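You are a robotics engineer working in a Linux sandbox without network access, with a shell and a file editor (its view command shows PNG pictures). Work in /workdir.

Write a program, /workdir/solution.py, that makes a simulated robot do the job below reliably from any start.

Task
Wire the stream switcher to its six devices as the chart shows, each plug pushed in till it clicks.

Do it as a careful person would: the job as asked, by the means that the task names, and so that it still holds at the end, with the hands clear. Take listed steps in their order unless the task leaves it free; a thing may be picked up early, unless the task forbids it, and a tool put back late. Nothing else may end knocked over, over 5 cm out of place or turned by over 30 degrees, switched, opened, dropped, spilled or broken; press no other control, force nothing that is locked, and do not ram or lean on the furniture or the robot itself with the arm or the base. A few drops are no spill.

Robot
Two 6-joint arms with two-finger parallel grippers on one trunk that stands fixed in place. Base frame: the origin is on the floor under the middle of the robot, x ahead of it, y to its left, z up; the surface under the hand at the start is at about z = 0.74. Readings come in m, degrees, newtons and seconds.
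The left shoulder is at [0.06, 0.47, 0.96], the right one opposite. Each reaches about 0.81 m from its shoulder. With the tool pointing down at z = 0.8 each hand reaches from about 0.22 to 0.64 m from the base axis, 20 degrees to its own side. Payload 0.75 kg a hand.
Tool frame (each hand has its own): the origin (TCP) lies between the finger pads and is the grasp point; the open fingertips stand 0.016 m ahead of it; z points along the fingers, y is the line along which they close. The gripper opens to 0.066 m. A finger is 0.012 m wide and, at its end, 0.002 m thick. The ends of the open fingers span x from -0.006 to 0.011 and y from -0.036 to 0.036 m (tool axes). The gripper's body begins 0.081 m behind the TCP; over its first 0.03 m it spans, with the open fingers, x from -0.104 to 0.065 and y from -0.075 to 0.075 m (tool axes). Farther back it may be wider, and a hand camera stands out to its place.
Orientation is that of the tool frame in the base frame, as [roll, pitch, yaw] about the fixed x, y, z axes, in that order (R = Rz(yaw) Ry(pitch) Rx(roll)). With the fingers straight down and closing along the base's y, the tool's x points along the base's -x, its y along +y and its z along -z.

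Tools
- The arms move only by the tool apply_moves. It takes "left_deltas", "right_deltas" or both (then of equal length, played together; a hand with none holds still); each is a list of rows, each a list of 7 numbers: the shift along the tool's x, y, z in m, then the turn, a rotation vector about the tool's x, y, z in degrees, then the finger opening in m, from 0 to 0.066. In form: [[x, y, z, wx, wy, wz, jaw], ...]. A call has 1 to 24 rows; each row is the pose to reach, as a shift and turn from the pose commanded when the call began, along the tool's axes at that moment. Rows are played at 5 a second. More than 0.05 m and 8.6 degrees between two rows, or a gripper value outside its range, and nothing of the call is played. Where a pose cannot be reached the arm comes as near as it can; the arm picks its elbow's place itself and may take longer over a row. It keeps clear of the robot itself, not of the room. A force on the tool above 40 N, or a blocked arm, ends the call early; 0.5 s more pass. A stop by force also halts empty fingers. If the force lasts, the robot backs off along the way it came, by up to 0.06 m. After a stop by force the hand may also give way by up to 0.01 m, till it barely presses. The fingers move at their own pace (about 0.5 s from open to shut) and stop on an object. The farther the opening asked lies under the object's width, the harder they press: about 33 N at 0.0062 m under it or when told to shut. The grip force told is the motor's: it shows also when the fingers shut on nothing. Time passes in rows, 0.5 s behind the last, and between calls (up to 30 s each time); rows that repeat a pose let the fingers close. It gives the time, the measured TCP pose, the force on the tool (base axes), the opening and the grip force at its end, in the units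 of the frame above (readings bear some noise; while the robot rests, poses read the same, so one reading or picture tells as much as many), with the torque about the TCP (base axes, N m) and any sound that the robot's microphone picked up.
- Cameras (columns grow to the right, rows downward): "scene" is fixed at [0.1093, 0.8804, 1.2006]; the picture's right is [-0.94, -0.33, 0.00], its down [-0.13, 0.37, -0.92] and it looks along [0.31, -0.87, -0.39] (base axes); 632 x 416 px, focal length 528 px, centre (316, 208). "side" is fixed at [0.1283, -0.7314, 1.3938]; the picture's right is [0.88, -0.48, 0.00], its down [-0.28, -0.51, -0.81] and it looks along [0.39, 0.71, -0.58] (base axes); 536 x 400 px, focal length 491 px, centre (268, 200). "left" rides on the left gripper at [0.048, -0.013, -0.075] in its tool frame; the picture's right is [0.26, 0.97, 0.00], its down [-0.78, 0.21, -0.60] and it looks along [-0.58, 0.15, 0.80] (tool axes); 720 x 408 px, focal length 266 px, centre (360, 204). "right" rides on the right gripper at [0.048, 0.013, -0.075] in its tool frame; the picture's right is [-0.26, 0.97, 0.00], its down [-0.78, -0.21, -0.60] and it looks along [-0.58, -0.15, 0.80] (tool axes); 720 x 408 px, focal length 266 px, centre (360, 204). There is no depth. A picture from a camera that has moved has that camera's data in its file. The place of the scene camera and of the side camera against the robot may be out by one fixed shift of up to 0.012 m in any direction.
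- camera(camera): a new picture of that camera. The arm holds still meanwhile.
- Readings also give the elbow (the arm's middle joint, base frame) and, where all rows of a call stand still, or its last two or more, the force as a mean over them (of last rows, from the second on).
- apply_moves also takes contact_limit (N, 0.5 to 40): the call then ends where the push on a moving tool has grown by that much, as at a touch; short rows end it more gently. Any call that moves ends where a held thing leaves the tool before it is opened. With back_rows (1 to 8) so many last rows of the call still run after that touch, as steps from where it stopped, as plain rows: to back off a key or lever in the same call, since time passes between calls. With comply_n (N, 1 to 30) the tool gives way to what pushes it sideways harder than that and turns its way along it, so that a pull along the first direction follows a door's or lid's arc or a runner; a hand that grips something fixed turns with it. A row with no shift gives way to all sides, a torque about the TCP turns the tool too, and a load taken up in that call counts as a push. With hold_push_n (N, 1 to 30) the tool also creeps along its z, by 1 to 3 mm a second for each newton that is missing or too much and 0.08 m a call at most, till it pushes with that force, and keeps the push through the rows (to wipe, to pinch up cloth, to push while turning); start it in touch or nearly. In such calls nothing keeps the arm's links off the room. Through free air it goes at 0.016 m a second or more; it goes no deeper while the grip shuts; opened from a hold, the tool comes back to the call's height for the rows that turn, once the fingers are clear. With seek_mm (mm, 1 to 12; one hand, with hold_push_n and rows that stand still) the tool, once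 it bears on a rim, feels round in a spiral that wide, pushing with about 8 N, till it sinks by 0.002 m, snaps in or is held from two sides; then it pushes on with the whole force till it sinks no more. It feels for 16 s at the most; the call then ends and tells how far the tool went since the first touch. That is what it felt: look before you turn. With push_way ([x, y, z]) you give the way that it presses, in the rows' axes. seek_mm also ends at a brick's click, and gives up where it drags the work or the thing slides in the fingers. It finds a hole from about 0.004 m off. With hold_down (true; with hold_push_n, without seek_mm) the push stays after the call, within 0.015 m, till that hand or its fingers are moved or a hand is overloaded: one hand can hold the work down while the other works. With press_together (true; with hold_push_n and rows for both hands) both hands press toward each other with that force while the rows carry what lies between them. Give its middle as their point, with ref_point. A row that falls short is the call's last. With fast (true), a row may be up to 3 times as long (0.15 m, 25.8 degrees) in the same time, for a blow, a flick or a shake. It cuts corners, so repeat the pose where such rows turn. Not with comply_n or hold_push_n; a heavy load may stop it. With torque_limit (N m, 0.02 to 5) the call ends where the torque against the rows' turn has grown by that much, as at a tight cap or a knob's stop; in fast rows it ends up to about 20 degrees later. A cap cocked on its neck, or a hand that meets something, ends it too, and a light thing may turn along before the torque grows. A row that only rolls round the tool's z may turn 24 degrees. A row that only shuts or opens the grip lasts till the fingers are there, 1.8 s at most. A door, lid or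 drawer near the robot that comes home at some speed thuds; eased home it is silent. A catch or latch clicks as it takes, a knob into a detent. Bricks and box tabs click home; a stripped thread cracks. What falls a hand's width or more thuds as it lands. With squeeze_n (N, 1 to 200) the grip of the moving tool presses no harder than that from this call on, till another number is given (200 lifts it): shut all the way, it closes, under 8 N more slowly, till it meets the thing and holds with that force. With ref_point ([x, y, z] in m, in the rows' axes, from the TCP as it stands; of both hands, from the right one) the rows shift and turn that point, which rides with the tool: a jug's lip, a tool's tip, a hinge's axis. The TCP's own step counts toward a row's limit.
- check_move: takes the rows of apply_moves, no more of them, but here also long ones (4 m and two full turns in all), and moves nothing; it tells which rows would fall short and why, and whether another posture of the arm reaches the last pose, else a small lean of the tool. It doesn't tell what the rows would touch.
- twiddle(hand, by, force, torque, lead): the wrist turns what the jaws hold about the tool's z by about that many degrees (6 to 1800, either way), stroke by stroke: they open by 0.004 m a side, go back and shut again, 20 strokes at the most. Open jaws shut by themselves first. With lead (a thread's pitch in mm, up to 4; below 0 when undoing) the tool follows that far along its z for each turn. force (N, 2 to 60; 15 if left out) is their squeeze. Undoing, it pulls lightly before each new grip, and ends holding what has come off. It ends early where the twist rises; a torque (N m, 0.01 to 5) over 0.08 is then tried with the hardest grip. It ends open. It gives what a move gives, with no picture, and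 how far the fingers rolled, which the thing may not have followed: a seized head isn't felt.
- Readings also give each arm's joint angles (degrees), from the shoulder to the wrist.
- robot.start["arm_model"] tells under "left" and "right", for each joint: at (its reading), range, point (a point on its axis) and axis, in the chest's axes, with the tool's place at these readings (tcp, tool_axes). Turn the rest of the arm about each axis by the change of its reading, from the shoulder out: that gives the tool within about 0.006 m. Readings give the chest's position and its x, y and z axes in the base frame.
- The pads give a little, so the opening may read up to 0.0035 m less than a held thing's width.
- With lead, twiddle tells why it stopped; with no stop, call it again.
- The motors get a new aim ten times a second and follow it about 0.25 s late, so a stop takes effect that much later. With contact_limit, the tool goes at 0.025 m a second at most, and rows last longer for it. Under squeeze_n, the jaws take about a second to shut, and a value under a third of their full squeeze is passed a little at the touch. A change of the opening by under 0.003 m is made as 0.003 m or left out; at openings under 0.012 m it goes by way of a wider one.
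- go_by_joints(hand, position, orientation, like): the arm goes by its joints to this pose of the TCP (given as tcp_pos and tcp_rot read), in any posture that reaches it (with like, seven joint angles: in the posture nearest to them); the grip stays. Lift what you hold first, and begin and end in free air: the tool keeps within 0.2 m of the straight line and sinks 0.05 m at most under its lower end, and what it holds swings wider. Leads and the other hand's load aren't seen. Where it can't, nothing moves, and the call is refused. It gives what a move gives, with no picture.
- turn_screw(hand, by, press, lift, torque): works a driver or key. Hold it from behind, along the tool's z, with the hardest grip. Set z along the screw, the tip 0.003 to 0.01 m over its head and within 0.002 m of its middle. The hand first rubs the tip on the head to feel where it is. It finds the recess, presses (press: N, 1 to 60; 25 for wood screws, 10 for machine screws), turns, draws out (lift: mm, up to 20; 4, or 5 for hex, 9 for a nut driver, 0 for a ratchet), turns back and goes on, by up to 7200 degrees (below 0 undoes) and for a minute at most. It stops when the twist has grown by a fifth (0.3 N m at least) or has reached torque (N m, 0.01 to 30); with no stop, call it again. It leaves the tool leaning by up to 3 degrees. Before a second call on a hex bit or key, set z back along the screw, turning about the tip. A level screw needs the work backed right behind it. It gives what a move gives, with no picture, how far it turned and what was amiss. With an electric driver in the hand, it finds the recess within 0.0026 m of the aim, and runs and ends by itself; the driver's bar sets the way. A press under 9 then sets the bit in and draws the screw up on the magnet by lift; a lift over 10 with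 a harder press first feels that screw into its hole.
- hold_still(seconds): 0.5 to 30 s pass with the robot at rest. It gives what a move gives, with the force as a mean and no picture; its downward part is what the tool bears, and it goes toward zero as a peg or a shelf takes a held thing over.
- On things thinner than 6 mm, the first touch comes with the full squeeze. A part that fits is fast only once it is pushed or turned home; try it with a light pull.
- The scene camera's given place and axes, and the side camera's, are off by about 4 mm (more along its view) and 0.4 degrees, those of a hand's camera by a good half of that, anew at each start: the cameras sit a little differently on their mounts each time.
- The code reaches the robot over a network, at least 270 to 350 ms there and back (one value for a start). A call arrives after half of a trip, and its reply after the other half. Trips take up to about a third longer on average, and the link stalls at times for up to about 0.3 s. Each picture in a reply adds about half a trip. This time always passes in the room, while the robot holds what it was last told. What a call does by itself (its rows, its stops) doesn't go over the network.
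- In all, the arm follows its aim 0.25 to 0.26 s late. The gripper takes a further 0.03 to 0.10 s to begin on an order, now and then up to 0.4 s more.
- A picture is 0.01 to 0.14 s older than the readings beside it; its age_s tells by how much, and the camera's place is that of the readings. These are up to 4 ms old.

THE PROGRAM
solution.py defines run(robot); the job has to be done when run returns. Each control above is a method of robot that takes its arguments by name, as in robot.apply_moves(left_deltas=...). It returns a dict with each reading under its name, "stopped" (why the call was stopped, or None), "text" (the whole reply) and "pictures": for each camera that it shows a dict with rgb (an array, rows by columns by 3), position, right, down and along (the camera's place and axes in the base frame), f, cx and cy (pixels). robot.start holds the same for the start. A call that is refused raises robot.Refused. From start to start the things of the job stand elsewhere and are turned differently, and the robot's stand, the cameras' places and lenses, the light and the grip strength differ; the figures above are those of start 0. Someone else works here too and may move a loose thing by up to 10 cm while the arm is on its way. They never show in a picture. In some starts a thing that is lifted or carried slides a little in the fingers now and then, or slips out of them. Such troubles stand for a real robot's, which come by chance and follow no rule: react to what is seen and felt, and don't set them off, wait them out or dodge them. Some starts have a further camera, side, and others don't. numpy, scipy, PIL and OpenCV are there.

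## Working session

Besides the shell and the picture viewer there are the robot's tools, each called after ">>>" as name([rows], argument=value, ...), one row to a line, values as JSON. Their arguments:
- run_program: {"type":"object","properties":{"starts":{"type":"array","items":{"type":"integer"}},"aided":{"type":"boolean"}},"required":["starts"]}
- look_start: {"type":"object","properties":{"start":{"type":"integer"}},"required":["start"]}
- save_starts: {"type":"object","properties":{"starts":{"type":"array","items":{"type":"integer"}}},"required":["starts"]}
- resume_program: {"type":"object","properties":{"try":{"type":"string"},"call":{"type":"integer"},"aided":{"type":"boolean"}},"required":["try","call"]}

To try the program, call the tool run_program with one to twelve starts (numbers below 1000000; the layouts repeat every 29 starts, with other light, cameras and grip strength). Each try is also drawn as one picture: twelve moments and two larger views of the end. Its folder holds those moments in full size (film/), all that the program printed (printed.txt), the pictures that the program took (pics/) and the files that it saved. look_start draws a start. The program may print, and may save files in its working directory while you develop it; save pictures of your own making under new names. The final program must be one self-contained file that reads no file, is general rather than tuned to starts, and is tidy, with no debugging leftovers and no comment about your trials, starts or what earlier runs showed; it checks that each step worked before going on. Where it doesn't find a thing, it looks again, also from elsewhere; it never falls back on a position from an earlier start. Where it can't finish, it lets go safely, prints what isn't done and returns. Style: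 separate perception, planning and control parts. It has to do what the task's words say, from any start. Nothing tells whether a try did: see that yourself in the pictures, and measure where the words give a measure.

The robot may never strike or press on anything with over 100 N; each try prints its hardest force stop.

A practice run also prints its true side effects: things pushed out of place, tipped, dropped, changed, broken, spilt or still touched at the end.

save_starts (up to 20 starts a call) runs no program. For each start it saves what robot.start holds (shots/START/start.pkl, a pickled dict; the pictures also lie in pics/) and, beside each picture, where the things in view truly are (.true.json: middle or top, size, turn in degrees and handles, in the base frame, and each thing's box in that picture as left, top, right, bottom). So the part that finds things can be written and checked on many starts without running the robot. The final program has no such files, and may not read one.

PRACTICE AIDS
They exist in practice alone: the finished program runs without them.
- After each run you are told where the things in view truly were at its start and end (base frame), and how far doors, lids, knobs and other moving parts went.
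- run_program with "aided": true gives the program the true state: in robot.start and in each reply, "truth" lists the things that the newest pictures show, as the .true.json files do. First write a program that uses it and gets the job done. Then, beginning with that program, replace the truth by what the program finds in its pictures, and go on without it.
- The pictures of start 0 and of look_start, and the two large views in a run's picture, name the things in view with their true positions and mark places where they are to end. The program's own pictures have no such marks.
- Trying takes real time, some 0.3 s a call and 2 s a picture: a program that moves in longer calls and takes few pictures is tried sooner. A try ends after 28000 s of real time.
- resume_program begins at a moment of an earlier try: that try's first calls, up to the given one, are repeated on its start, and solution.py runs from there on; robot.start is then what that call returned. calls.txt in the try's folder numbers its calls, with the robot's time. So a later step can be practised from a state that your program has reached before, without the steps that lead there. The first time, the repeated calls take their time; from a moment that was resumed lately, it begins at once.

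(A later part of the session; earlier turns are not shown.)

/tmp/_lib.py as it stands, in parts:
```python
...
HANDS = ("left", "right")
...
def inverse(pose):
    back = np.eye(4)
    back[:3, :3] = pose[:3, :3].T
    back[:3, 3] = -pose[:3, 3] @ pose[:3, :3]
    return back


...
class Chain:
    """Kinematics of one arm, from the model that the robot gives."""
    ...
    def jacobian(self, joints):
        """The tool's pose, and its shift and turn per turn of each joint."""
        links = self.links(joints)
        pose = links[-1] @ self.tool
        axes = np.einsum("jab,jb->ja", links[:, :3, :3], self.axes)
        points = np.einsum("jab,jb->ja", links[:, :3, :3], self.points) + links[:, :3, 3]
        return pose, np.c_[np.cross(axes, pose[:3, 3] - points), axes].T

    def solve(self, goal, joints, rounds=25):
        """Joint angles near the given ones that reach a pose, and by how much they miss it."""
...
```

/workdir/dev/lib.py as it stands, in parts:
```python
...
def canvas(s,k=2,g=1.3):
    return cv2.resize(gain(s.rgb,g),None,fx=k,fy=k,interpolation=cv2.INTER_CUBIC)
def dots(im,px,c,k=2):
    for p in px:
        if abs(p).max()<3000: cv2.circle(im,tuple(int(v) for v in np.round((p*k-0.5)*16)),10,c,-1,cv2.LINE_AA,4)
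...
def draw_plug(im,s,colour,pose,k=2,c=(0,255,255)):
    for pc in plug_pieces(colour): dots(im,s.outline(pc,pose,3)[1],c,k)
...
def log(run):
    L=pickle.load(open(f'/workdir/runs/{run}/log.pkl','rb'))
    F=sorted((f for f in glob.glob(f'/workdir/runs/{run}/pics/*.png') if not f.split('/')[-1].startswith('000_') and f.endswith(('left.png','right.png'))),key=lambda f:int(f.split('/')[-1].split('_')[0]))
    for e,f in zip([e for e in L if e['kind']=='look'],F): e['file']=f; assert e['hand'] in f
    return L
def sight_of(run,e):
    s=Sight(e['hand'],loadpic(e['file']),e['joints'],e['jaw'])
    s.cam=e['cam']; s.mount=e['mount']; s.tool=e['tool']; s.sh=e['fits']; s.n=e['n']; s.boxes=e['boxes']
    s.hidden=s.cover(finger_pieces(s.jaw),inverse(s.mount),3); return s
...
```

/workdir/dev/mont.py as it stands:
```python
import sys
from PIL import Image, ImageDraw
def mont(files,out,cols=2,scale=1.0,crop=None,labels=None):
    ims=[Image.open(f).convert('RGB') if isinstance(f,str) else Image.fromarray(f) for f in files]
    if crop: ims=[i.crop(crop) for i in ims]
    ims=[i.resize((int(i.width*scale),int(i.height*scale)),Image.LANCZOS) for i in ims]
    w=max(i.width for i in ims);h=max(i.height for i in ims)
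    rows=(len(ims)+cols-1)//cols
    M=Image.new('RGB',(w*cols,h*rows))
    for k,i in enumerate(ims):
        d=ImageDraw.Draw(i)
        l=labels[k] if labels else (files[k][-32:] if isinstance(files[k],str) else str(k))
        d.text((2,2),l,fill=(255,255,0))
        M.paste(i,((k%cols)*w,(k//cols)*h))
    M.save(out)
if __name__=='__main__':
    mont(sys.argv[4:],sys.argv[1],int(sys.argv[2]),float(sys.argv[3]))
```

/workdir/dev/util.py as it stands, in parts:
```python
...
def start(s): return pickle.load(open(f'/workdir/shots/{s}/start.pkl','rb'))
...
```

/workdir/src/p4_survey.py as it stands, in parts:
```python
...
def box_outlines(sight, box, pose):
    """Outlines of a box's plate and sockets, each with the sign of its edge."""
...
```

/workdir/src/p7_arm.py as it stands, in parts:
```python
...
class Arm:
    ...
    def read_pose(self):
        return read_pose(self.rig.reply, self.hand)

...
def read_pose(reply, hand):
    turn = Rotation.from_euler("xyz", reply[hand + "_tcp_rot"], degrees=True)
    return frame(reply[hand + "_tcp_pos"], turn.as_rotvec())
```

```bash
cd /workdir/runs; sed -n '/hover/,$p' 009_start0/dbg.txt | cut -c1-420; grep -A12 -B4 'seek\|felt\|ended' 009_start17/dbg.txt | grep -v '^  #.*w0.0[0-9]*  $' | cut -c1-420 | head -30
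```

```text
hover 22 [496.4 250.7 747. ] [-0.   0.4 -2.6] 1.0 1.0
  #23 t31.6 l [471.5 249.9 771.5] F[-6.5, 2.9, 3.4] w0.036  
low 24 [496.1 250.4 746.9] [-1.2 -0.3 -3. ] 1.0 1.0
  #25 t33.1 l [478.  249.8 761.6] F[-5.7, 2.6, 4.0] w0.036  
  #26 t34.1 l [477.8 252.  760.5] F[1.8, -0.4, 3.2] w0.036  
  #27 t35.1 l [475.1 252.7 759.1] F[7.4, -4.5, -5.4] w0.036  
  #28 t36.1 l [475.3 251.3 759.5] F[5.4, -2.9, -4.4] w0.036  
settle True [ 1.  -0.1  0.1] [-0.   0.1 -0. ]
  #29 t37.3 l [475.1 250.8 759.7] F[4.9, -3.5, 0.4] w0.015  
shut 30 guess [-12.    0.9  21.1] [-179.9  -27.9  179.9] fit [-12.1  -0.6  19.7] [ 179.1  -27.6 -178.4] 1.0 0.569620253164557 0.015
  #31 t39.2 l [477.2 249.8 796.2] F[1.8, -0.1, -6.4] w0.0149  
lift 32 moved in hand [ 0.9  0.3 -0.4] [ 0.1 -0.5  0.1] 0.98 0.58 {'swi': 1.0, 'mic': 1.0, 'rou': 1.0}
  #33 t41.4 l [498.4 159.3 801.7] F[-7.1, 5.4, 2.4] w0.0149  
carried 34 moved in hand [-0.1  0.2 -0. ] [0.2 0.1 0.5] 1.0 0.58 {'swi': 1.0, 'cam': 1.0, 'mic': 0.93, 'rou': 1.0}
  #35 t43.6 l [522.  157.9 777.9] F[-8.4, 5.3, 2.3] w0.0149  
near 36 moved in hand [-0.6 -0.2  0.3] [-0.   0.1  0. ] 0.94 0.57 {'swi': 1.0, 'cam': 1.0, 'mic': 0.94}
 rel [-14.2  -1.3   2.8] [-0.1 -0.  -0.2]
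  #37 t45.1 l [529.7 159.5 775.2] F[-9.6, 7.3, 2.1] w0.0149  
  #38 t46.1 l [532.1 157.6 775.4] F[-5.5, 5.1, 2.5] w0.0149  
  #39 t47.1 l [529.8 160.3 773.1] F[8.3, -7.7, -5.9] w0.0149  
  #40 t48.1 l [530.9 157.9 775.5] F[-2.6, 2.2, -5.7] w0.0149  
 settle False [-4.9 -1.1  0.4] [-0.4  0.2  0.4]
lined 41 moved in hand [-0.1  0.1  0. ] [0.2 0.3 0.3] 1.0 0.57 {'swi': 1.0, 'cam': 0.98, 'mic': 1.0}
 rel [-4.9 -0.9  0.7] [-0.1  0.5  0.7]
  #42 t49.7 l [531.  159.  775.6] F[9.2, -8.3, -4.8] w0.0149  
  #43 t50.9 l [529.4 160.6 774.2] F[-0.6, 0.4, 2.6] w0.0149  
  #44 t51.9 l [532.3 158.4 776.9] F[-4.0, 4.0, 2.8] w0.0149  
  #45 t52.9 l [530.9 158.1 775.8] F[1.7, -1.5, 1.8] w0.0149  
 settle False [-4.8 -1.3  0.9] [-0.2  0.1 -0.1]
lined 46 moved in hand [-0.1  0.1  0. ] [0.2 0.2 0.2] 1.0 0.57 {'swi': 1.0, 'cam': 1.0, 'mic': 0.96}
 rel [-5.  -1.5  0.4] [0.  0.3 0.1]
  #47 t67.3 l [536.7 155.1 769.5] F[-3.3, 2.2, 1.6] w0.0147 stopped in row 3 (left hand): the force on the tool passed its limit at 40 N (the readings are from after the stop); the commanded pose is now the measured one ['the left tool went since the first touch: [0.0019, -0.0015, 0.0016]', 'stops so far: 1, the hardest at 40 N', 'stopped in row 3 (left hand): the force on the tool passed its limit at 40 N (the readi
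 rel [-0.4 -5.6 -8.2] [ 0.3  5.1 -2.3] [571.  55. 763.] [0.  0.  1.3]
pushed 48 moved in hand [-0.8  0.2 -1.2] [-0.8  3.4  0.8] 1.0 0.56 {'swi': 1.0, 'cam': 0.99, 'mic': 1.0}
 rel [ -1.8  -5.3 -10.1] [-0.4  8.5 -1.3] [571.   55.2 763. ] [0.  0.  1.2]
  #49 t69.5 l [536.5 154.9 769.3] F[-3.2, 2.3, 0.4] w0.0147  ['stops so far: 1, the hardest at 40 N']
still [0. 0. 0. 0. 0. 0.]
  #50 t70.7 l [536.6 154.8 769.4] F[-1.5, 1.5, 0.6] w0.0258  ['stops so far: 1, the hardest at 40 N']
  #52 t72.7 l [538.2 157.2 815.4] F[-1.7, 0.1, -5.7] w0.0258  ['stops so far: 1, the hardest at 40 N']
  #54 t74.3 l [534.1 160.8 814.5] F[8.0, -6.3, -4.2] w0.0258  ['stops so far: 1, the hardest at 40 N']
  #55 t76.8 l [451.4 357.4 815.8] F[7.8, -3.2, -3.9] w0.0338  ['stops so far: 1, the hardest at 40 N']
hover 56 [487.1 366.3 747.4] [-6.3 -2.2 24.6] 0.410958904109589 1.0
  #57 t78.9 l [466.8 354.9 771.5] F[-6.2, 2.5, 3.5] w0.0338  ['stops so far: 1, the hardest at 40 N']
low 58 [486.4 367.4 747.2] [ 0.3  1.7 30.8] 1.0 1.0
  #59 t80.5 l [471.8 356.8 762.4] F[-7.3, 4.5, 4.6] w0.0338  ['stops so far: 1, the hardest at 40 N']
  #60 t81.4 l [470.3 358.2 760.9] F[1.6, -1.5, 2.6] w0.0338  ['stops so far: 1, the hardest at 40 N']
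  #61 t82.5 l [467.9 358.4 758.7] F[3.2, -1.9, -5.1] w0.0338  ['stops so far: 1, the hardest at 40 N']
  #62 t83.5 l [469.9 357.6 759.8] F[7.5, -2.1, -4.7] w0.0338  ['stops so far: 1, the hardest at 40 N']
settle True [-0.2  0.   0.3] [ 0.2 -0.   0.2]
  #63 t84.7 l [470.2 356.8 760.1] F[6.2, -1.4, -0.9] w0.013  ['stops so far: 1, the hardest at 40 N']
shut 64 guess [-11.9   0.8  19.8] [-179.6  -25.2  179.6] fit [-11.6   0.3  18.9] [-179.5  -27.5  178.4] 0.9523809523809523 0.5194805194805194 0.013
  #65 t86.6 l [471.6 356.3 796.9] F[0.4, 0.0, -5.1] w0.013  ['stops so far: 1, the hardest at 40 N']
lift 66 moved in hand [ 1.9  0.3 -0.8] [ 0.4 -1.8 -0. ] 0.93 0.54 {'cam': 1.0, 'mic': 0.98}
  #67 t89.0 l [485.1 238.  802.7] F[-6.4, 5.3, 2.2] w0.013  ['stops so far: 1, the hardest at 40 N']
carried 68 moved in hand [ 1.   0.2 -0.4] [ 0.3 -1.3  0.6] 0.86 0.53 {'swi': 0.99}
  #69 t91.0 l [505.2 239.  778.9] F[-7.3, 3.9, 2.5] w0.013  ['stops so far: 1, the hardest at 40 N']
near 70 moved in hand [-2.3 -0.2  1.2] [-0.3  2.2 -0. ] 0.83 0.53 {'swi': 0.97, 'mic': 1.0, 'rou': 1.0}
 rel [-15.1  -0.8   2.4] [-0.3  1.8 -0.2]
  #71 t92.6 l [516.1 240.6 774.5] F[-7.7, 4.2, 3.2] w0.013  ['stops so far: 1, the hardest at 40 N']
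  #72 t93.6 l [516.8 241.7 774.9] F[-5.5, 4.3, 1.9] w0.013  ['stops so far: 1, the hardest at 40 N']
  #73 t94.6 l [514.5 240.4 774.1] F[7.8, -5.1, -4.9] w0.013  ['stops so far: 1, the hardest at 40 N']
  #74 t95.6 l [513.5 239.1 774.4] F[7.8, -5.3, -5.2] w0.013  ['stops so far: 1, the hardest at 40 N']
 settle False [-6.7 -1.4 -0.8] [-0.2  0.3 -0. ]
lined 75 moved in hand [-0.7 -0.3  0.3] [-0.1  0.7 -0.6] 0.98 0.52 {'swi': 0.97, 'mic': 1.0, 'rou': 1.0}
 rel [-7.4 -1.9 -0.6] [-0.3  1.  -0.7]
  #76 t97.4 l [515.6 242.6 775.1] F[1.2, 1.0, 3.4] w0.013  ['stops so far: 1, the hardest at 40 N']
  #77 t98.4 l [516.4 239.7 774.7] F[-7.2, 4.3, 3.3] w0.013  ['stops so far: 1, the hardest at 40 N']
  #78 t99.4 l [517.  239.4 774.9] F[7.8, -4.4, -3.9] w0.013  ['stops so far: 1, the hardest at 40 N']
  #79 t100.4 l [514.4 239.8 773.5] F[8.6, -4.8, -6.0] w0.013  ['stops so far: 1, the hardest at 40 N']
 settle False [-6.3 -0.8 -1. ] [-0.1  0.1 -0. ]
lined 80 moved in hand [ 0.2  0.1 -0.1] [-0.1 -0.1  0. ] 1.0 0.53 {'swi': 0.98, 'mic': 1.0, 'rou': 1.0}
 rel [-6.1 -0.9 -1.1] [-0.2  0.1  0. ]
  #81 t105.7 l [551.9 244.8 774.8] F[-1.8, 1.7, 4.0] w0.0128 stopped in row 3 (left hand): the force on the tool passed its limit at 40 N (the readings are from after the stop); the commanded pose is now the measured one ['the left tool went since the first touch: [0.0207, 0.0014, -0.0005]', 'stops so far: 2, the hardest at 40 N', 'stopped in row 3 (left hand): the force on the tool passed its limit at 40 N (the read
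 rel [31.4  1.9 -0.9] [0.7 1.4 0.4] [569.3 244.6 763. ] [0.  0.  4.2]
pushed 82 moved in hand [-0.1 -0.1  0.5] [ 0.2 -0.7 -0.5] 0.86 0.53 {'swi': 0.99, 'cam': 0.98, 'mic': 0.23}
 rel [31.4  1.1  0. ] [ 0.9  0.7 -0.1] [569.1 244.7 763. ] [0.  0.  4.2]
  #83 t107.9 l [551.7 244.3 774.9] F[-3.3, 2.3, 2.5] w0.0128  ['stops so far: 2, the hardest at 40 N']
still [ 0.   0.   0.   0.   0.  -0.1]
  #84 t109.2 l [552.2 243.5 775. ] F[-1.6, 0.7, 0.6] w0.0238  ['stops so far: 2, the hardest at 40 N']
  #86 t111.1 l [552.1 246.7 821.9] F[-1.1, 1.0, -5.2] w0.0238  ['stops so far: 2, the hardest at 40 N']
  #88 t112.8 l [545.4 250.5 820.9] F[2.1, -1.9, -4.9] w0.0238  ['stops so far: 2, the hardest at 40 N']
```

```bash
cd /workdir/dev; cat > show.py <<'E'
from lib import *
# show.py run n1,n2,.. [cols] : zoomed centre crops of looks
run=sys.argv[1]; ns=[int(x) for x in sys.argv[2].split(',')]; cols=int(sys.argv[3]) if len(sys.argv)>3 else 4; full=len(sys.argv)>4
ims=[];lb=[]
for e in log(run):
    if e['kind']=='look' and e['n'] in ns:
        s=sight_of(run,e); g=min(2.2,170/np.percentile(s.grey,85)); k=1 if full else 2; im=canvas(s,k,g)
        for c,T in e.get('plugs',[]): draw_plug(im,s,c,T,k)
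        if e.get('boxes'):
            for b,T in e['boxes'].items():
                for o,sg in box_outlines(s,b,inverse(s.cam)@T): dots(im,o[1][::2],(0,255,0),k)
        ims.append(im if full else im[100:560,530:910]); lb.append(str(e['n']))
mont(ims,'/workdir/view/a.png',cols,float(sys.argv[4]) if full else 1,labels=lb)
E
python3 show.py 009_start0 24,30,32,36,46,48,80,82; cd ../runs; python3 - <<'E'
import pickle
for r in('009_start0','009_start17'):
  for e in pickle.load(open(r+'/log.pkl','rb')):
    if e['kind']=='call' and 'seek_mm' in e['args']: print(r,e['n'],[l for l in e['reply']['text'].split('\n') if not l.startswith(('right','chest','left_','left j'))],[k for k in e['reply'] if not k.startswith(('left','right'))])
E
grep -B3 -A4 'first touch' 009_start17/dbg.txt | cut -c1-110
```

```text
009_start0 47 ['time: 67.3', 'the left tool went since the first touch: [0.0019, -0.0015, 0.0016]', 'stops so far: 1, the hardest at 40 N', 'stopped in row 3 (left hand): the force on the tool passed its limit at 40 N (the readings are from after the stop); the commanded pose is now the measured one'] ['stopped', 'text', 'time', 'the left tool went since the first touch', 'chest position', 'chest axes', 'stops so far', 'stopped in row 3 (left hand)']
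009_start0 81 ['time: 105.7', 'the left tool went since the first touch: [0.0207, 0.0014, -0.0005]', 'stops so far: 2, the hardest at 40 N', 'stopped in row 3 (left hand): the force on the tool passed its limit at 40 N (the readings are from after the stop); the commanded pose is now the measured one'] ['stopped', 'text', 'time', 'the left tool went since the first touch', 'chest position', 'chest axes', 'stops so far', 'stopped in row 3 (left hand)']
009_start17 47 ['time: 60.7', 'the left tool went since the first touch: [0.0169, -0.0023, -0.0037]', 'stopped in row 3 (left hand): it sank and bears again, or is held from two sides; the commanded pose is now the measured one'] ['stopped', 'text', 'time', 'the left tool went since the first touch', 'chest position', 'chest axes', 'stopped in row 3 (left hand)']
009_start17 79 ['time: 113.4', 'the left tool went since the first touch: [0.0055, -0.0013, 0.0036]'] ['stopped', 'text', 'time', 'the left tool went since the first touch', 'chest position', 'chest axes']
 settle False [-3.5  0.4  1.7] [ 0.3 -0.3 -0.3]
lined 46 moved in hand [ 0.3 -0.1 -0.2] [-0.4 -0.7 -0.3] 1.0 0.6 {'swi': 1.0, 'rou': 1.0}
 rel [-3.2  0.4  1.7] [-0.1 -0.9 -0.6]
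  #47 t60.7 l [523.9 138.  782. ] F[4.4, -3.0, 0.6] w0.0149 stopped in row 3 (left hand): it sank and bears ag
 rel [15.6 -7.6  2.5] [ 0.6  1.8 -1.6] [544.3  41.1 763. ] [0.  0.  4.5]
pushed 48 moved in hand [ 0.  -0.   1.6] [-0.6 -7.  -0.2] 1.0 0.61 {'swi': 0.13, 'cam': 0.99}
 rel [15.7 -8.1  5.8] [ 0.1 -5.2 -1.8] [544.2  41.4 763. ] [0.  0.  4.5]
  #49 t63.0 l [523.8 137.5 781.9] F[3.6, -2.9, -0.1] w0.0149  
--
 settle False [-6.3  1.3 -0.3] [0.2 0.2 0.5]
lined 78 moved in hand [-0.3 -0.2  0.2] [-0.9  0.4 -0.6] 0.89 0.52 {'swi': 0.09, 'rou': 1.0, 'cam': 0.93, 'mic
 rel [-6.6  0.6 -0.3] [-0.7  0.6 -0.1]
  #79 t113.4 l [523.7 229.6 773.8] F[-16.6, 0.0, 0.8] w0.0128  ['the left tool went since the first touch: [0.
 rel [ 4.1 -4.5 -7.1] [ 1.6  6.7 -1.1] [567.3 233.7 763. ] [0.  0.  0.4]
pushed 80 moved in hand [-3.8 -0.4  0.1] [-0.8  0.3 -0.8] 0.94 0.56 {'swi': 0.19, 'rou': 1.0, 'cam': 0.97, 'mi
 rel [ 0.  -4.7 -6.6] [ 0.7  7.  -1.7] [567.3 233.2 763. ] [0.  0.  0.2]
  #81 t115.8 l [523.5 229.4 773.7] F[-17.4, 0.9, 1.2] w0.0128  
```

View /workdir/view/a.png

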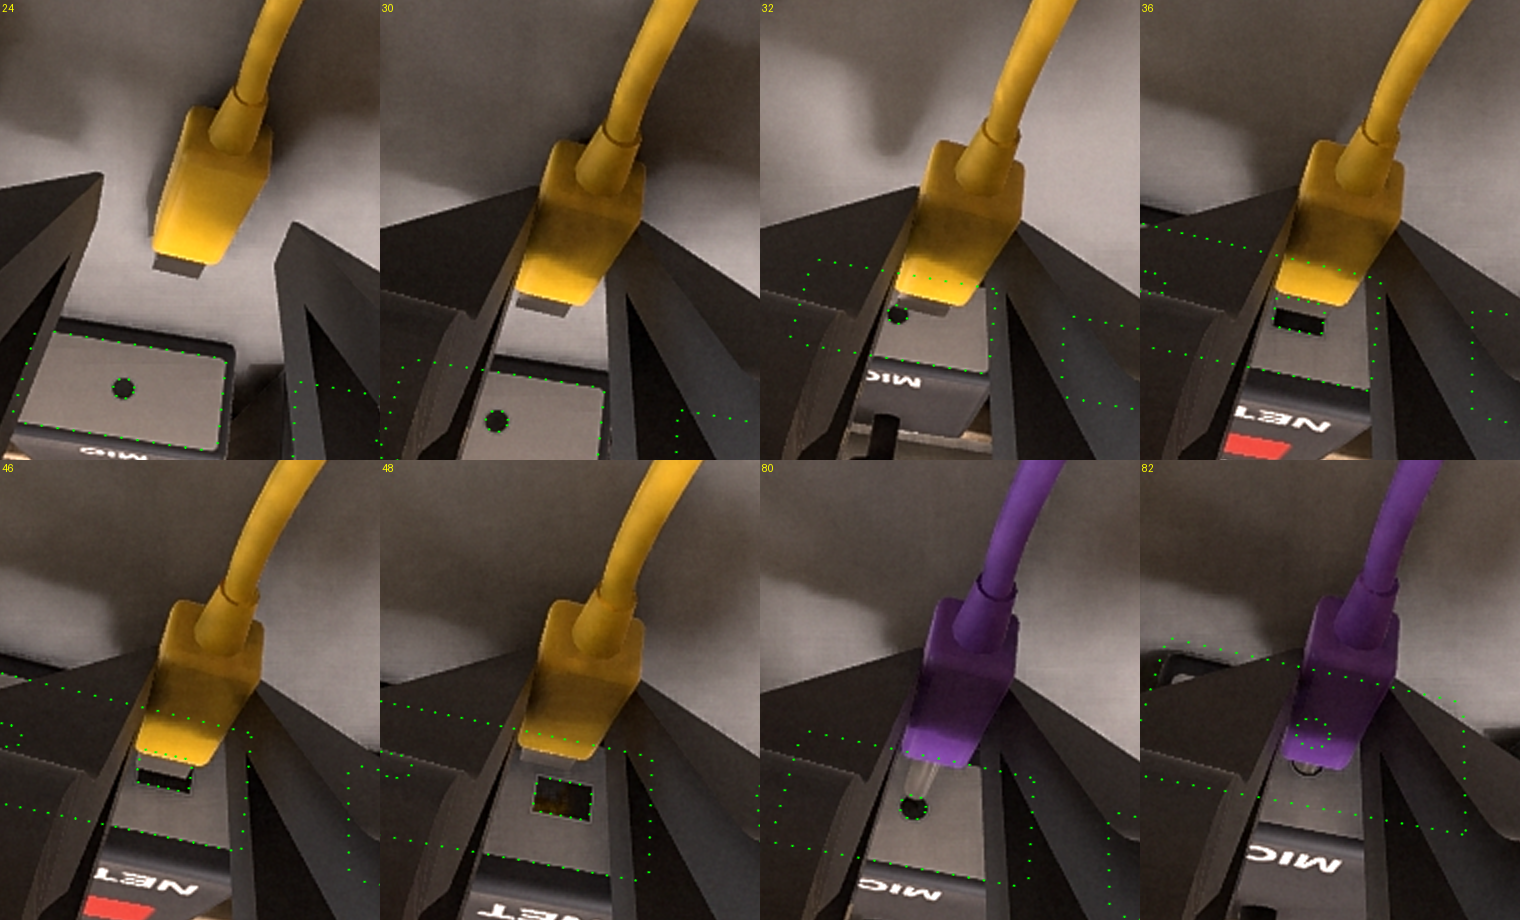

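```bash
cd /workdir/dev; cat > t11.py <<'E'
from lib import *
R=[]
for run in ['008_start0','008_start3','008_start8','008_start17']:
    st=start(int(run.split('start')[1])); ch={h:Chain(st,h) for h in HANDS}; L=[e for e in log(run) if e['kind']=='call']
    for a,b in zip(L,L[1:]):
        h=a['args'].get('hand') or ('left' if 'left_deltas' in a['args'] else 'right'); r=a['reply']
        q=np.radians(r[h+'_joint angles'])[ch[h].moving]; q,_=ch[h].solve(read_pose(r,h),q); qa,_=ch[h].solve(b['aim'][h],q)
        pose,J=ch[h].jacobian(q)
        if abs(q[4])>0.4 and a['control']=='apply_moves': R.append((qa-q,J,np.r_[r[h+'_contact_force'],r[h+'_moment']],int(run.split('start')[1])*2+(h=='right')))
D=np.array([r[0] for r in R]); J=np.array([r[1] for r in R]); W=np.array([r[2] for r in R]); K=np.array([r[3] for r in R])
T=-np.einsum('nij,ni->nj',J,W)
for j in range(6):
    A=np.c_[D[:,j],J[:,2,j],np.ones(len(D))]; x=np.linalg.lstsq(A,T[:,j],rcond=None)[0]; print(j,x.round(2),'res',(T[:,j]-A@x).std().round(3),'of',T[:,j].std().round(3),np.percentile(T[:,j],[5,50,95]).round(2))
print('force from leads: F = -sum k_j * Jinv^T col')
Ji=np.linalg.inv(J).transpose(0,2,1)
A=np.concatenate([-Ji[:,:3,:]*D[:,None,:],-Ji[:,:3,1:3]*J[:,None,2,1:3]],2).reshape(-1,8); x=np.linalg.lstsq(A,W[:,:3].ravel(),rcond=None)[0]; print(x.round(1),(W[:,:3].ravel()-A@x).reshape(-1,3).std(0))
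print(np.degrees(D[:12]).round(2)); print(T[:12].round(2))
E
python3 t11.py
```

```text
0 [34.56  0.    0.01] res 0.397 of 0.43 [-0.54 -0.05  0.95]
1 [11.02  5.02  1.9 ] res 0.835 of 0.918 [-2.4  -0.5   0.87]
2 [177.21  -0.38   1.66] res 1.338 of 2.622 [-3.72  0.06  2.9 ]
3 [-14.09   2.54   0.02] res 0.161 of 0.18 [-0.31 -0.02  0.27]
4 [-131.67    6.54    0.25] res 1.538 of 1.755 [-2.63  0.18  2.04]
5 [   6.14 -619.64   -0.01] res 0.052 of 0.078 [-0.12 -0.04  0.1 ]
force from leads: F = -sum k_j * Jinv^T col
[ 42.   94.4  62.1  53.7 -70.2  -7.2  -2.5  -1. ] [3.2045 3.0118 1.4983]
[[ 0.38 -0.58 -0.62 -0.53 -0.62  0.66]
 [-0.17 -2.11  0.56  0.07 -0.43 -0.3 ]
 [-0.55 -1.77  0.35  0.55 -0.24 -1.14]
 [ 0.31 -0.37  0.2  -1.1  -0.5   0.9 ]
 [ 0.28 -0.05 -1.46 -0.51  0.75  0.58]
 [-0.14 -0.02 -2.1   0.28  1.01 -0.24]
 [-0.2  -1.38 -0.02  0.11 -0.3  -0.55]
 [-0.52 -1.44  0.23  0.2  -0.38 -0.86]
 [ 0.02 -1.21 -0.1   0.    0.1   0.09]
 [ 0.24 -0.14 -1.55 -0.02  0.5   0.4 ]
 [-0.14  0.03 -0.87 -0.27  0.08  0.14]
 [ 0.49 -1.22 -0.05 -0.53 -0.02  0.54]]
[[ 0.32 -1.15 -3.73 -0.31 -2.39  0.07]
 [-0.82 -0.39  2.7  -0.08  2.04 -0.03]
 [-0.28 -0.08  2.73 -0.07  1.67 -0.05]
 [-0.01  1.77  1.53  0.13  0.37  0.  ]
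 [ 1.32 -0.14 -2.44 -0.29 -1.63  0.06]
 [-0.31 -0.73 -3.22  0.01 -2.39 -0.04]
 [-0.07  0.02  2.87 -0.28  1.95 -0.08]
 [-0.02  0.2   2.76 -0.26  1.63 -0.09]
 [ 0.14  0.16  2.59  0.14  1.54  0.1 ]
 [-0.44 -1.17 -3.39  0.02 -1.89  0.09]
 [-0.37  0.27 -0.65 -0.2  -0.55 -0.06]
 [ 0.35 -0.31  2.11  0.29  0.84  0.05]]
```

```bash
cd /workdir; ls; ls src dev runs; wc -l src/*.py dev/*.py; cat dev/mk.sh
```

```text
__pycache__
dev
pics
runs
shots
solution.py
src
start0
view
dev:
armfit.py
ba.py
ba2.py
ba3.py
base.py
bk.py
e1.py
e2.py
e3.py
hooks.py
kin.py
lib.py
mk.sh
mont.py
show.py
t1.py
t10.py
t11.py
t2.py
t3.py
t4.py
t5.py
t6.py
t7.py
t8.py
t9.py
track.py
util.py
vis0.py
x1.py
x2.py
xc.py

runs:
003_start0
004_start0
005_start0
006_start1
006_start15
006_start2
007_start0
008_start0
008_start17
008_start3
008_start8
009_start0
009_start17

src:
p1_geometry.py
p2_things.py
p3_edges.py
p4_survey.py
p5_plugs.py
p7_arm.py
  135 src/p1_geometry.py
   76 src/p2_things.py
  177 src/p3_edges.py
  223 src/p4_survey.py
   93 src/p5_plugs.py
  122 src/p7_arm.py
   34 dev/armfit.py
  129 dev/ba.py
   45 dev/ba2.py
   44 dev/ba3.py
   30 dev/base.py
   49 dev/bk.py
   17 dev/e1.py
   19 dev/e2.py
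   15 dev/e3.py
   34 dev/hooks.py
   19 dev/kin.py
   68 dev/lib.py
   17 dev/mont.py
   13 dev/show.py
   15 dev/t1.py
   14 dev/t10.py
   17 dev/t11.py
   21 dev/t2.py
    9 dev/t3.py
   41 dev/t4.py
    8 dev/t5.py
   19 dev/t6.py
   13 dev/t7.py
   25 dev/t8.py
   32 dev/t9.py
   24 dev/track.py
   28 dev/util.py
   52 dev/vis0.py
   38 dev/x1.py
   14 dev/x2.py
   60 dev/xc.py
 1789 total
#!/bin/bash
cd /workdir; cat src/p*.py $1 dev/hooks.py > solution.py; python3 -m py_compile solution.py
```

```bash
cd /workdir; cat src/p1_geometry.py src/p2_things.py
```

```text
"""Wire the stream switcher to its six devices.

Parts: geometry, what the things look like, perception, planning, control, the job.
Poses are 4 x 4 frames in the base frame; lengths are in metres, angles in radians.
"""
from collections import namedtuple
from itertools import product

import cv2
import numpy as np
from scipy.spatial.transform import Rotation

HANDS = ("left", "right")
SIDE = {"left": 1, "right": -1}
MM = 0.001
DEG = np.pi / 180


# ---------------------------------------------------------------- geometry

def frame(position=(0, 0, 0), turn=(0, 0, 0)):
    """Frame at a position, turned by a rotation vector."""
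    pose = np.eye(4)
    pose[:3, :3] = cv2.Rodrigues(np.array(turn, float))[0]
    pose[:3, 3] = position
    return pose


def twist(step):
    return frame(step[:3], step[3:6])


def untwist(pose):
    return np.r_[pose[:3, 3], Rotation.from_matrix(pose[:3, :3]).as_rotvec()]


def inverse(pose):
    back = np.eye(4)
    back[:3, :3] = pose[:3, :3].T
    back[:3, 3] = -pose[:3, 3] @ pose[:3, :3]
    return back


def place(pose, points):
    return np.asarray(points) @ pose[:3, :3].T + pose[:3, 3]


def level(position, heading):
    """Upright frame whose x points along a heading."""
    return frame(position, (0, 0, heading))


def heading_of(pose):
    return np.arctan2(pose[1, 0], pose[0, 0])


def leaning(lean):
    """Tool turned so that its fingers point down and lean toward +x, with its camera behind."""
    return frame(turn=(0, np.pi - lean, 0))


def length(vectors):
    return np.linalg.norm(vectors, axis=-1)


def between(start, end, pace):
    """Poses on the straight way from one pose to another, a pace or 7 degrees apart at most."""
    step = untwist(inverse(start) @ end)
    count = int(max(length(step[:3]) / pace, length(step[3:]) / (7 * DEG))) + 1
    return [start @ twist(step * (k + 1) / count) for k in range(count)]


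def toward(start, end, distance):
    """The pose that lies a distance along the way from one pose to another."""
    step = untwist(inverse(start) @ end)
    return start @ twist(step * min(1, distance / (length(step[:3]) + 0.1 * length(step[3:]) + 1e-9)))


def raised(pose, height):
    return frame((0, 0, height)) @ pose


class Chain:
    """Kinematics of one arm, from the model that the robot gives."""

    def __init__(self, start, hand):
        model = start["arm_model"][hand]
        chest = np.eye(4)
        chest[:3, :3] = np.transpose(start["chest axes"])
        chest[:3, 3] = start["chest position"]
        self.moving = [j for j, (low, high) in enumerate(model["range"]) if high > low]
        self.rest = np.radians(model["at"])[self.moving]
        self.low, self.high = np.radians(model["range"])[self.moving].T
        axes = np.array(model["axis"])[self.moving] @ chest[:3, :3].T
        self.axes = axes / length(axes)[:, None]
        self.points = place(chest, model["point"])[self.moving]
        turn = Rotation.from_matrix(np.transpose(model["tool_axes"])).as_rotvec()
        self.tool = chest @ frame(model["tcp"], turn)

    def links(self, joints):
        poses = [np.eye(4)]
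        for axis, point, angle in zip(self.axes, self.points, joints - self.rest):
            hinge = frame(turn=axis * angle)
            hinge[:3, 3] = point - hinge[:3, :3] @ point
            poses.append(poses[-1] @ hinge)
        return np.array(poses[1:])

    def forward(self, joints):
        return self.links(joints)[-1] @ self.tool

    def jacobian(self, joints):
        """The tool's pose, and its shift and turn per turn of each joint."""
        links = self.links(joints)
        pose = links[-1] @ self.tool
        axes = np.einsum("jab,jb->ja", links[:, :3, :3], self.axes)
        points = np.einsum("jab,jb->ja", links[:, :3, :3], self.points) + links[:, :3, 3]
        return pose, np.c_[np.cross(axes, pose[:3, 3] - points), axes].T

    def solve(self, goal, joints, rounds=25):
        """Joint angles near the given ones that reach a pose, and by how much they miss it."""
        scale = np.array([1, 1, 1, 0.2, 0.2, 0.2])
        for _ in range(rounds):
            pose, jacobian = self.jacobian(joints)
            turn = cv2.Rodrigues(goal[:3, :3] @ pose[:3, :3].T)[0].ravel()
            miss = np.r_[goal[:3, 3] - pose[:3, 3], turn] * scale
            if length(miss) < 2e-5:
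                break
            jacobian = jacobian * scale[:, None]
            step = np.linalg.solve(jacobian.T @ jacobian + 1e-5 * np.eye(6), jacobian.T @ miss)
            joints = joints + step * min(1, 0.4 / (abs(step).max() + 1e-12))
        return joints, length(miss)

    def slack(self, joints):
        """How far the tightest joint is from its limit."""
        return np.minimum(joints - self.low, self.high - joints).min()


# ---------------------------------------------------------------- what the things look like
# A box's frame lies in the middle of its socket plate, a plug's frame in the front face of its
# body; x is the way that a plug goes in, z is up. Sizes here are in millimetres.

TABLE = 0.74
SOCKET_HEIGHT = TABLE + 23 * MM
PLATE_HEIGHT = 32.6
ROUTER_FRONT = 33.3
PORT_PITCH = 42

Lead = namedtuple("Lead", "device port socket body tip")
CHART = {
    "yellow": Lead("router", 0, (13.0, 8.9), (34, 16, 13), (13, 11.7, 8)),
    "red": Lead("camera", 1, (15.1, 5.65), (34, 20, 12), (9, 14, 4.5)),
    "purple": Lead("mic", 2, (7.13,), (34, 14, 14), (30, 6.3)),
    "white": Lead("monitor", 3, (15.1, 5.65), (34, 20, 12), (9, 14, 4.5)),
    "blue": Lead("speaker", 4, (4.17,), (34, 12, 12), (14, 3.5)),
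    "green": Lead("power", 5, (6.24,), (34, 13, 13), (9.5, 5.5)),
}
BOOT = 10
HUES = {"yellow": (46, 0.72), "red": (2, 0.68), "purple": (268, 0.52), "blue": (222, 0.63), "green": (126, 0.51)}
PLATE_WIDTH = {"switcher": 252, "router": 84, "camera": 77.6, "mic": 67.3,
               "monitor": 104.2, "speaker": 72.3, "power": 63.9}
BOXES = tuple(PLATE_WIDTH)

# One finger as convex pieces in the tool frame, with y counted outward from its pad.
FINGER = [MM * np.array(piece) for piece in (
    [(8.4, 0.1, 16), (8.1, 1.8, 16.5), (-1.5, 0, 15.6), (-2.5, 2, 17),
     (17.6, 3.5, -40.5), (19.4, 25.4, -39), (-22.8, 5.8, -44), (-28.5, 22, -42)],
    [(27, 5, -45), (28, 23, -46), (28, 27, -51), (25, 28, -56), (19, 28, -59), (0, 6, -50), (0, 28, -50)],
    [(19, 28, -58), (19, 6, -58), (19, 28, -70), (19, 6, -70), (-22, 6, -44), (-22, 28, -70), (-22, 8, -70)])]


def finger_pieces(jaw):
    return [(piece + [0, jaw / 2, 0]) * [1, side, 1] for piece in FINGER for side in (1, -1)]


def section(size, x=0.0, y=0.0):
    """Rim of a rectangle (width, height) or a circle (diameter,) that stands across the x axis."""
    if len(size) == 1:
        angles = np.arange(24) * np.pi / 12
        rim = np.c_[np.cos(angles), np.sin(angles)] * size[0] / 2
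    else:
        across = np.linspace(-0.5, 0.5, 2 + int(size[0] / 20))
        rim = np.array(list(product(across, (-0.5, 0.5)))) * size
    return MM * np.c_[np.full(len(rim), x), rim + [y, 0]]


def rounded_block(size, radius):
    """Points on a block with round edges that reaches back from x = 0."""
    ways = np.array([way for way in product((0, 1), repeat=3) if any(way)], float)
    corner = np.array(size) / 2 - radius + radius * ways / length(ways)[:, None]
    return MM * (np.vstack([corner * signs for signs in product((1, -1), repeat=3)]) - [size[0] / 2, 0, 0])


def socket_offsets(box):
    """Sideways place (mm) of each lead's socket on a box."""
    if box == "switcher":
        return {colour: (2.5 - lead.port) * PORT_PITCH for colour, lead in CHART.items()}
    return {colour: 0.0 for colour, lead in CHART.items() if lead.device == box}


def socket_area(colour):
    size = np.array(CHART[colour].socket) * MM
    return size.prod() if len(size) == 2 else np.pi / 4 * size[0] ** 2


def plug_pieces(colour):
    """Body, boot and tip of a plug."""
    lead = CHART[colour]
    back = -lead.body[0]
    return (rounded_block(lead.body, 2),
            np.vstack([section((8.7,), back), section((6.2,), back - BOOT)]),
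            np.vstack([section(lead.tip[1:]), section(lead.tip[1:], lead.tip[0])]))
```

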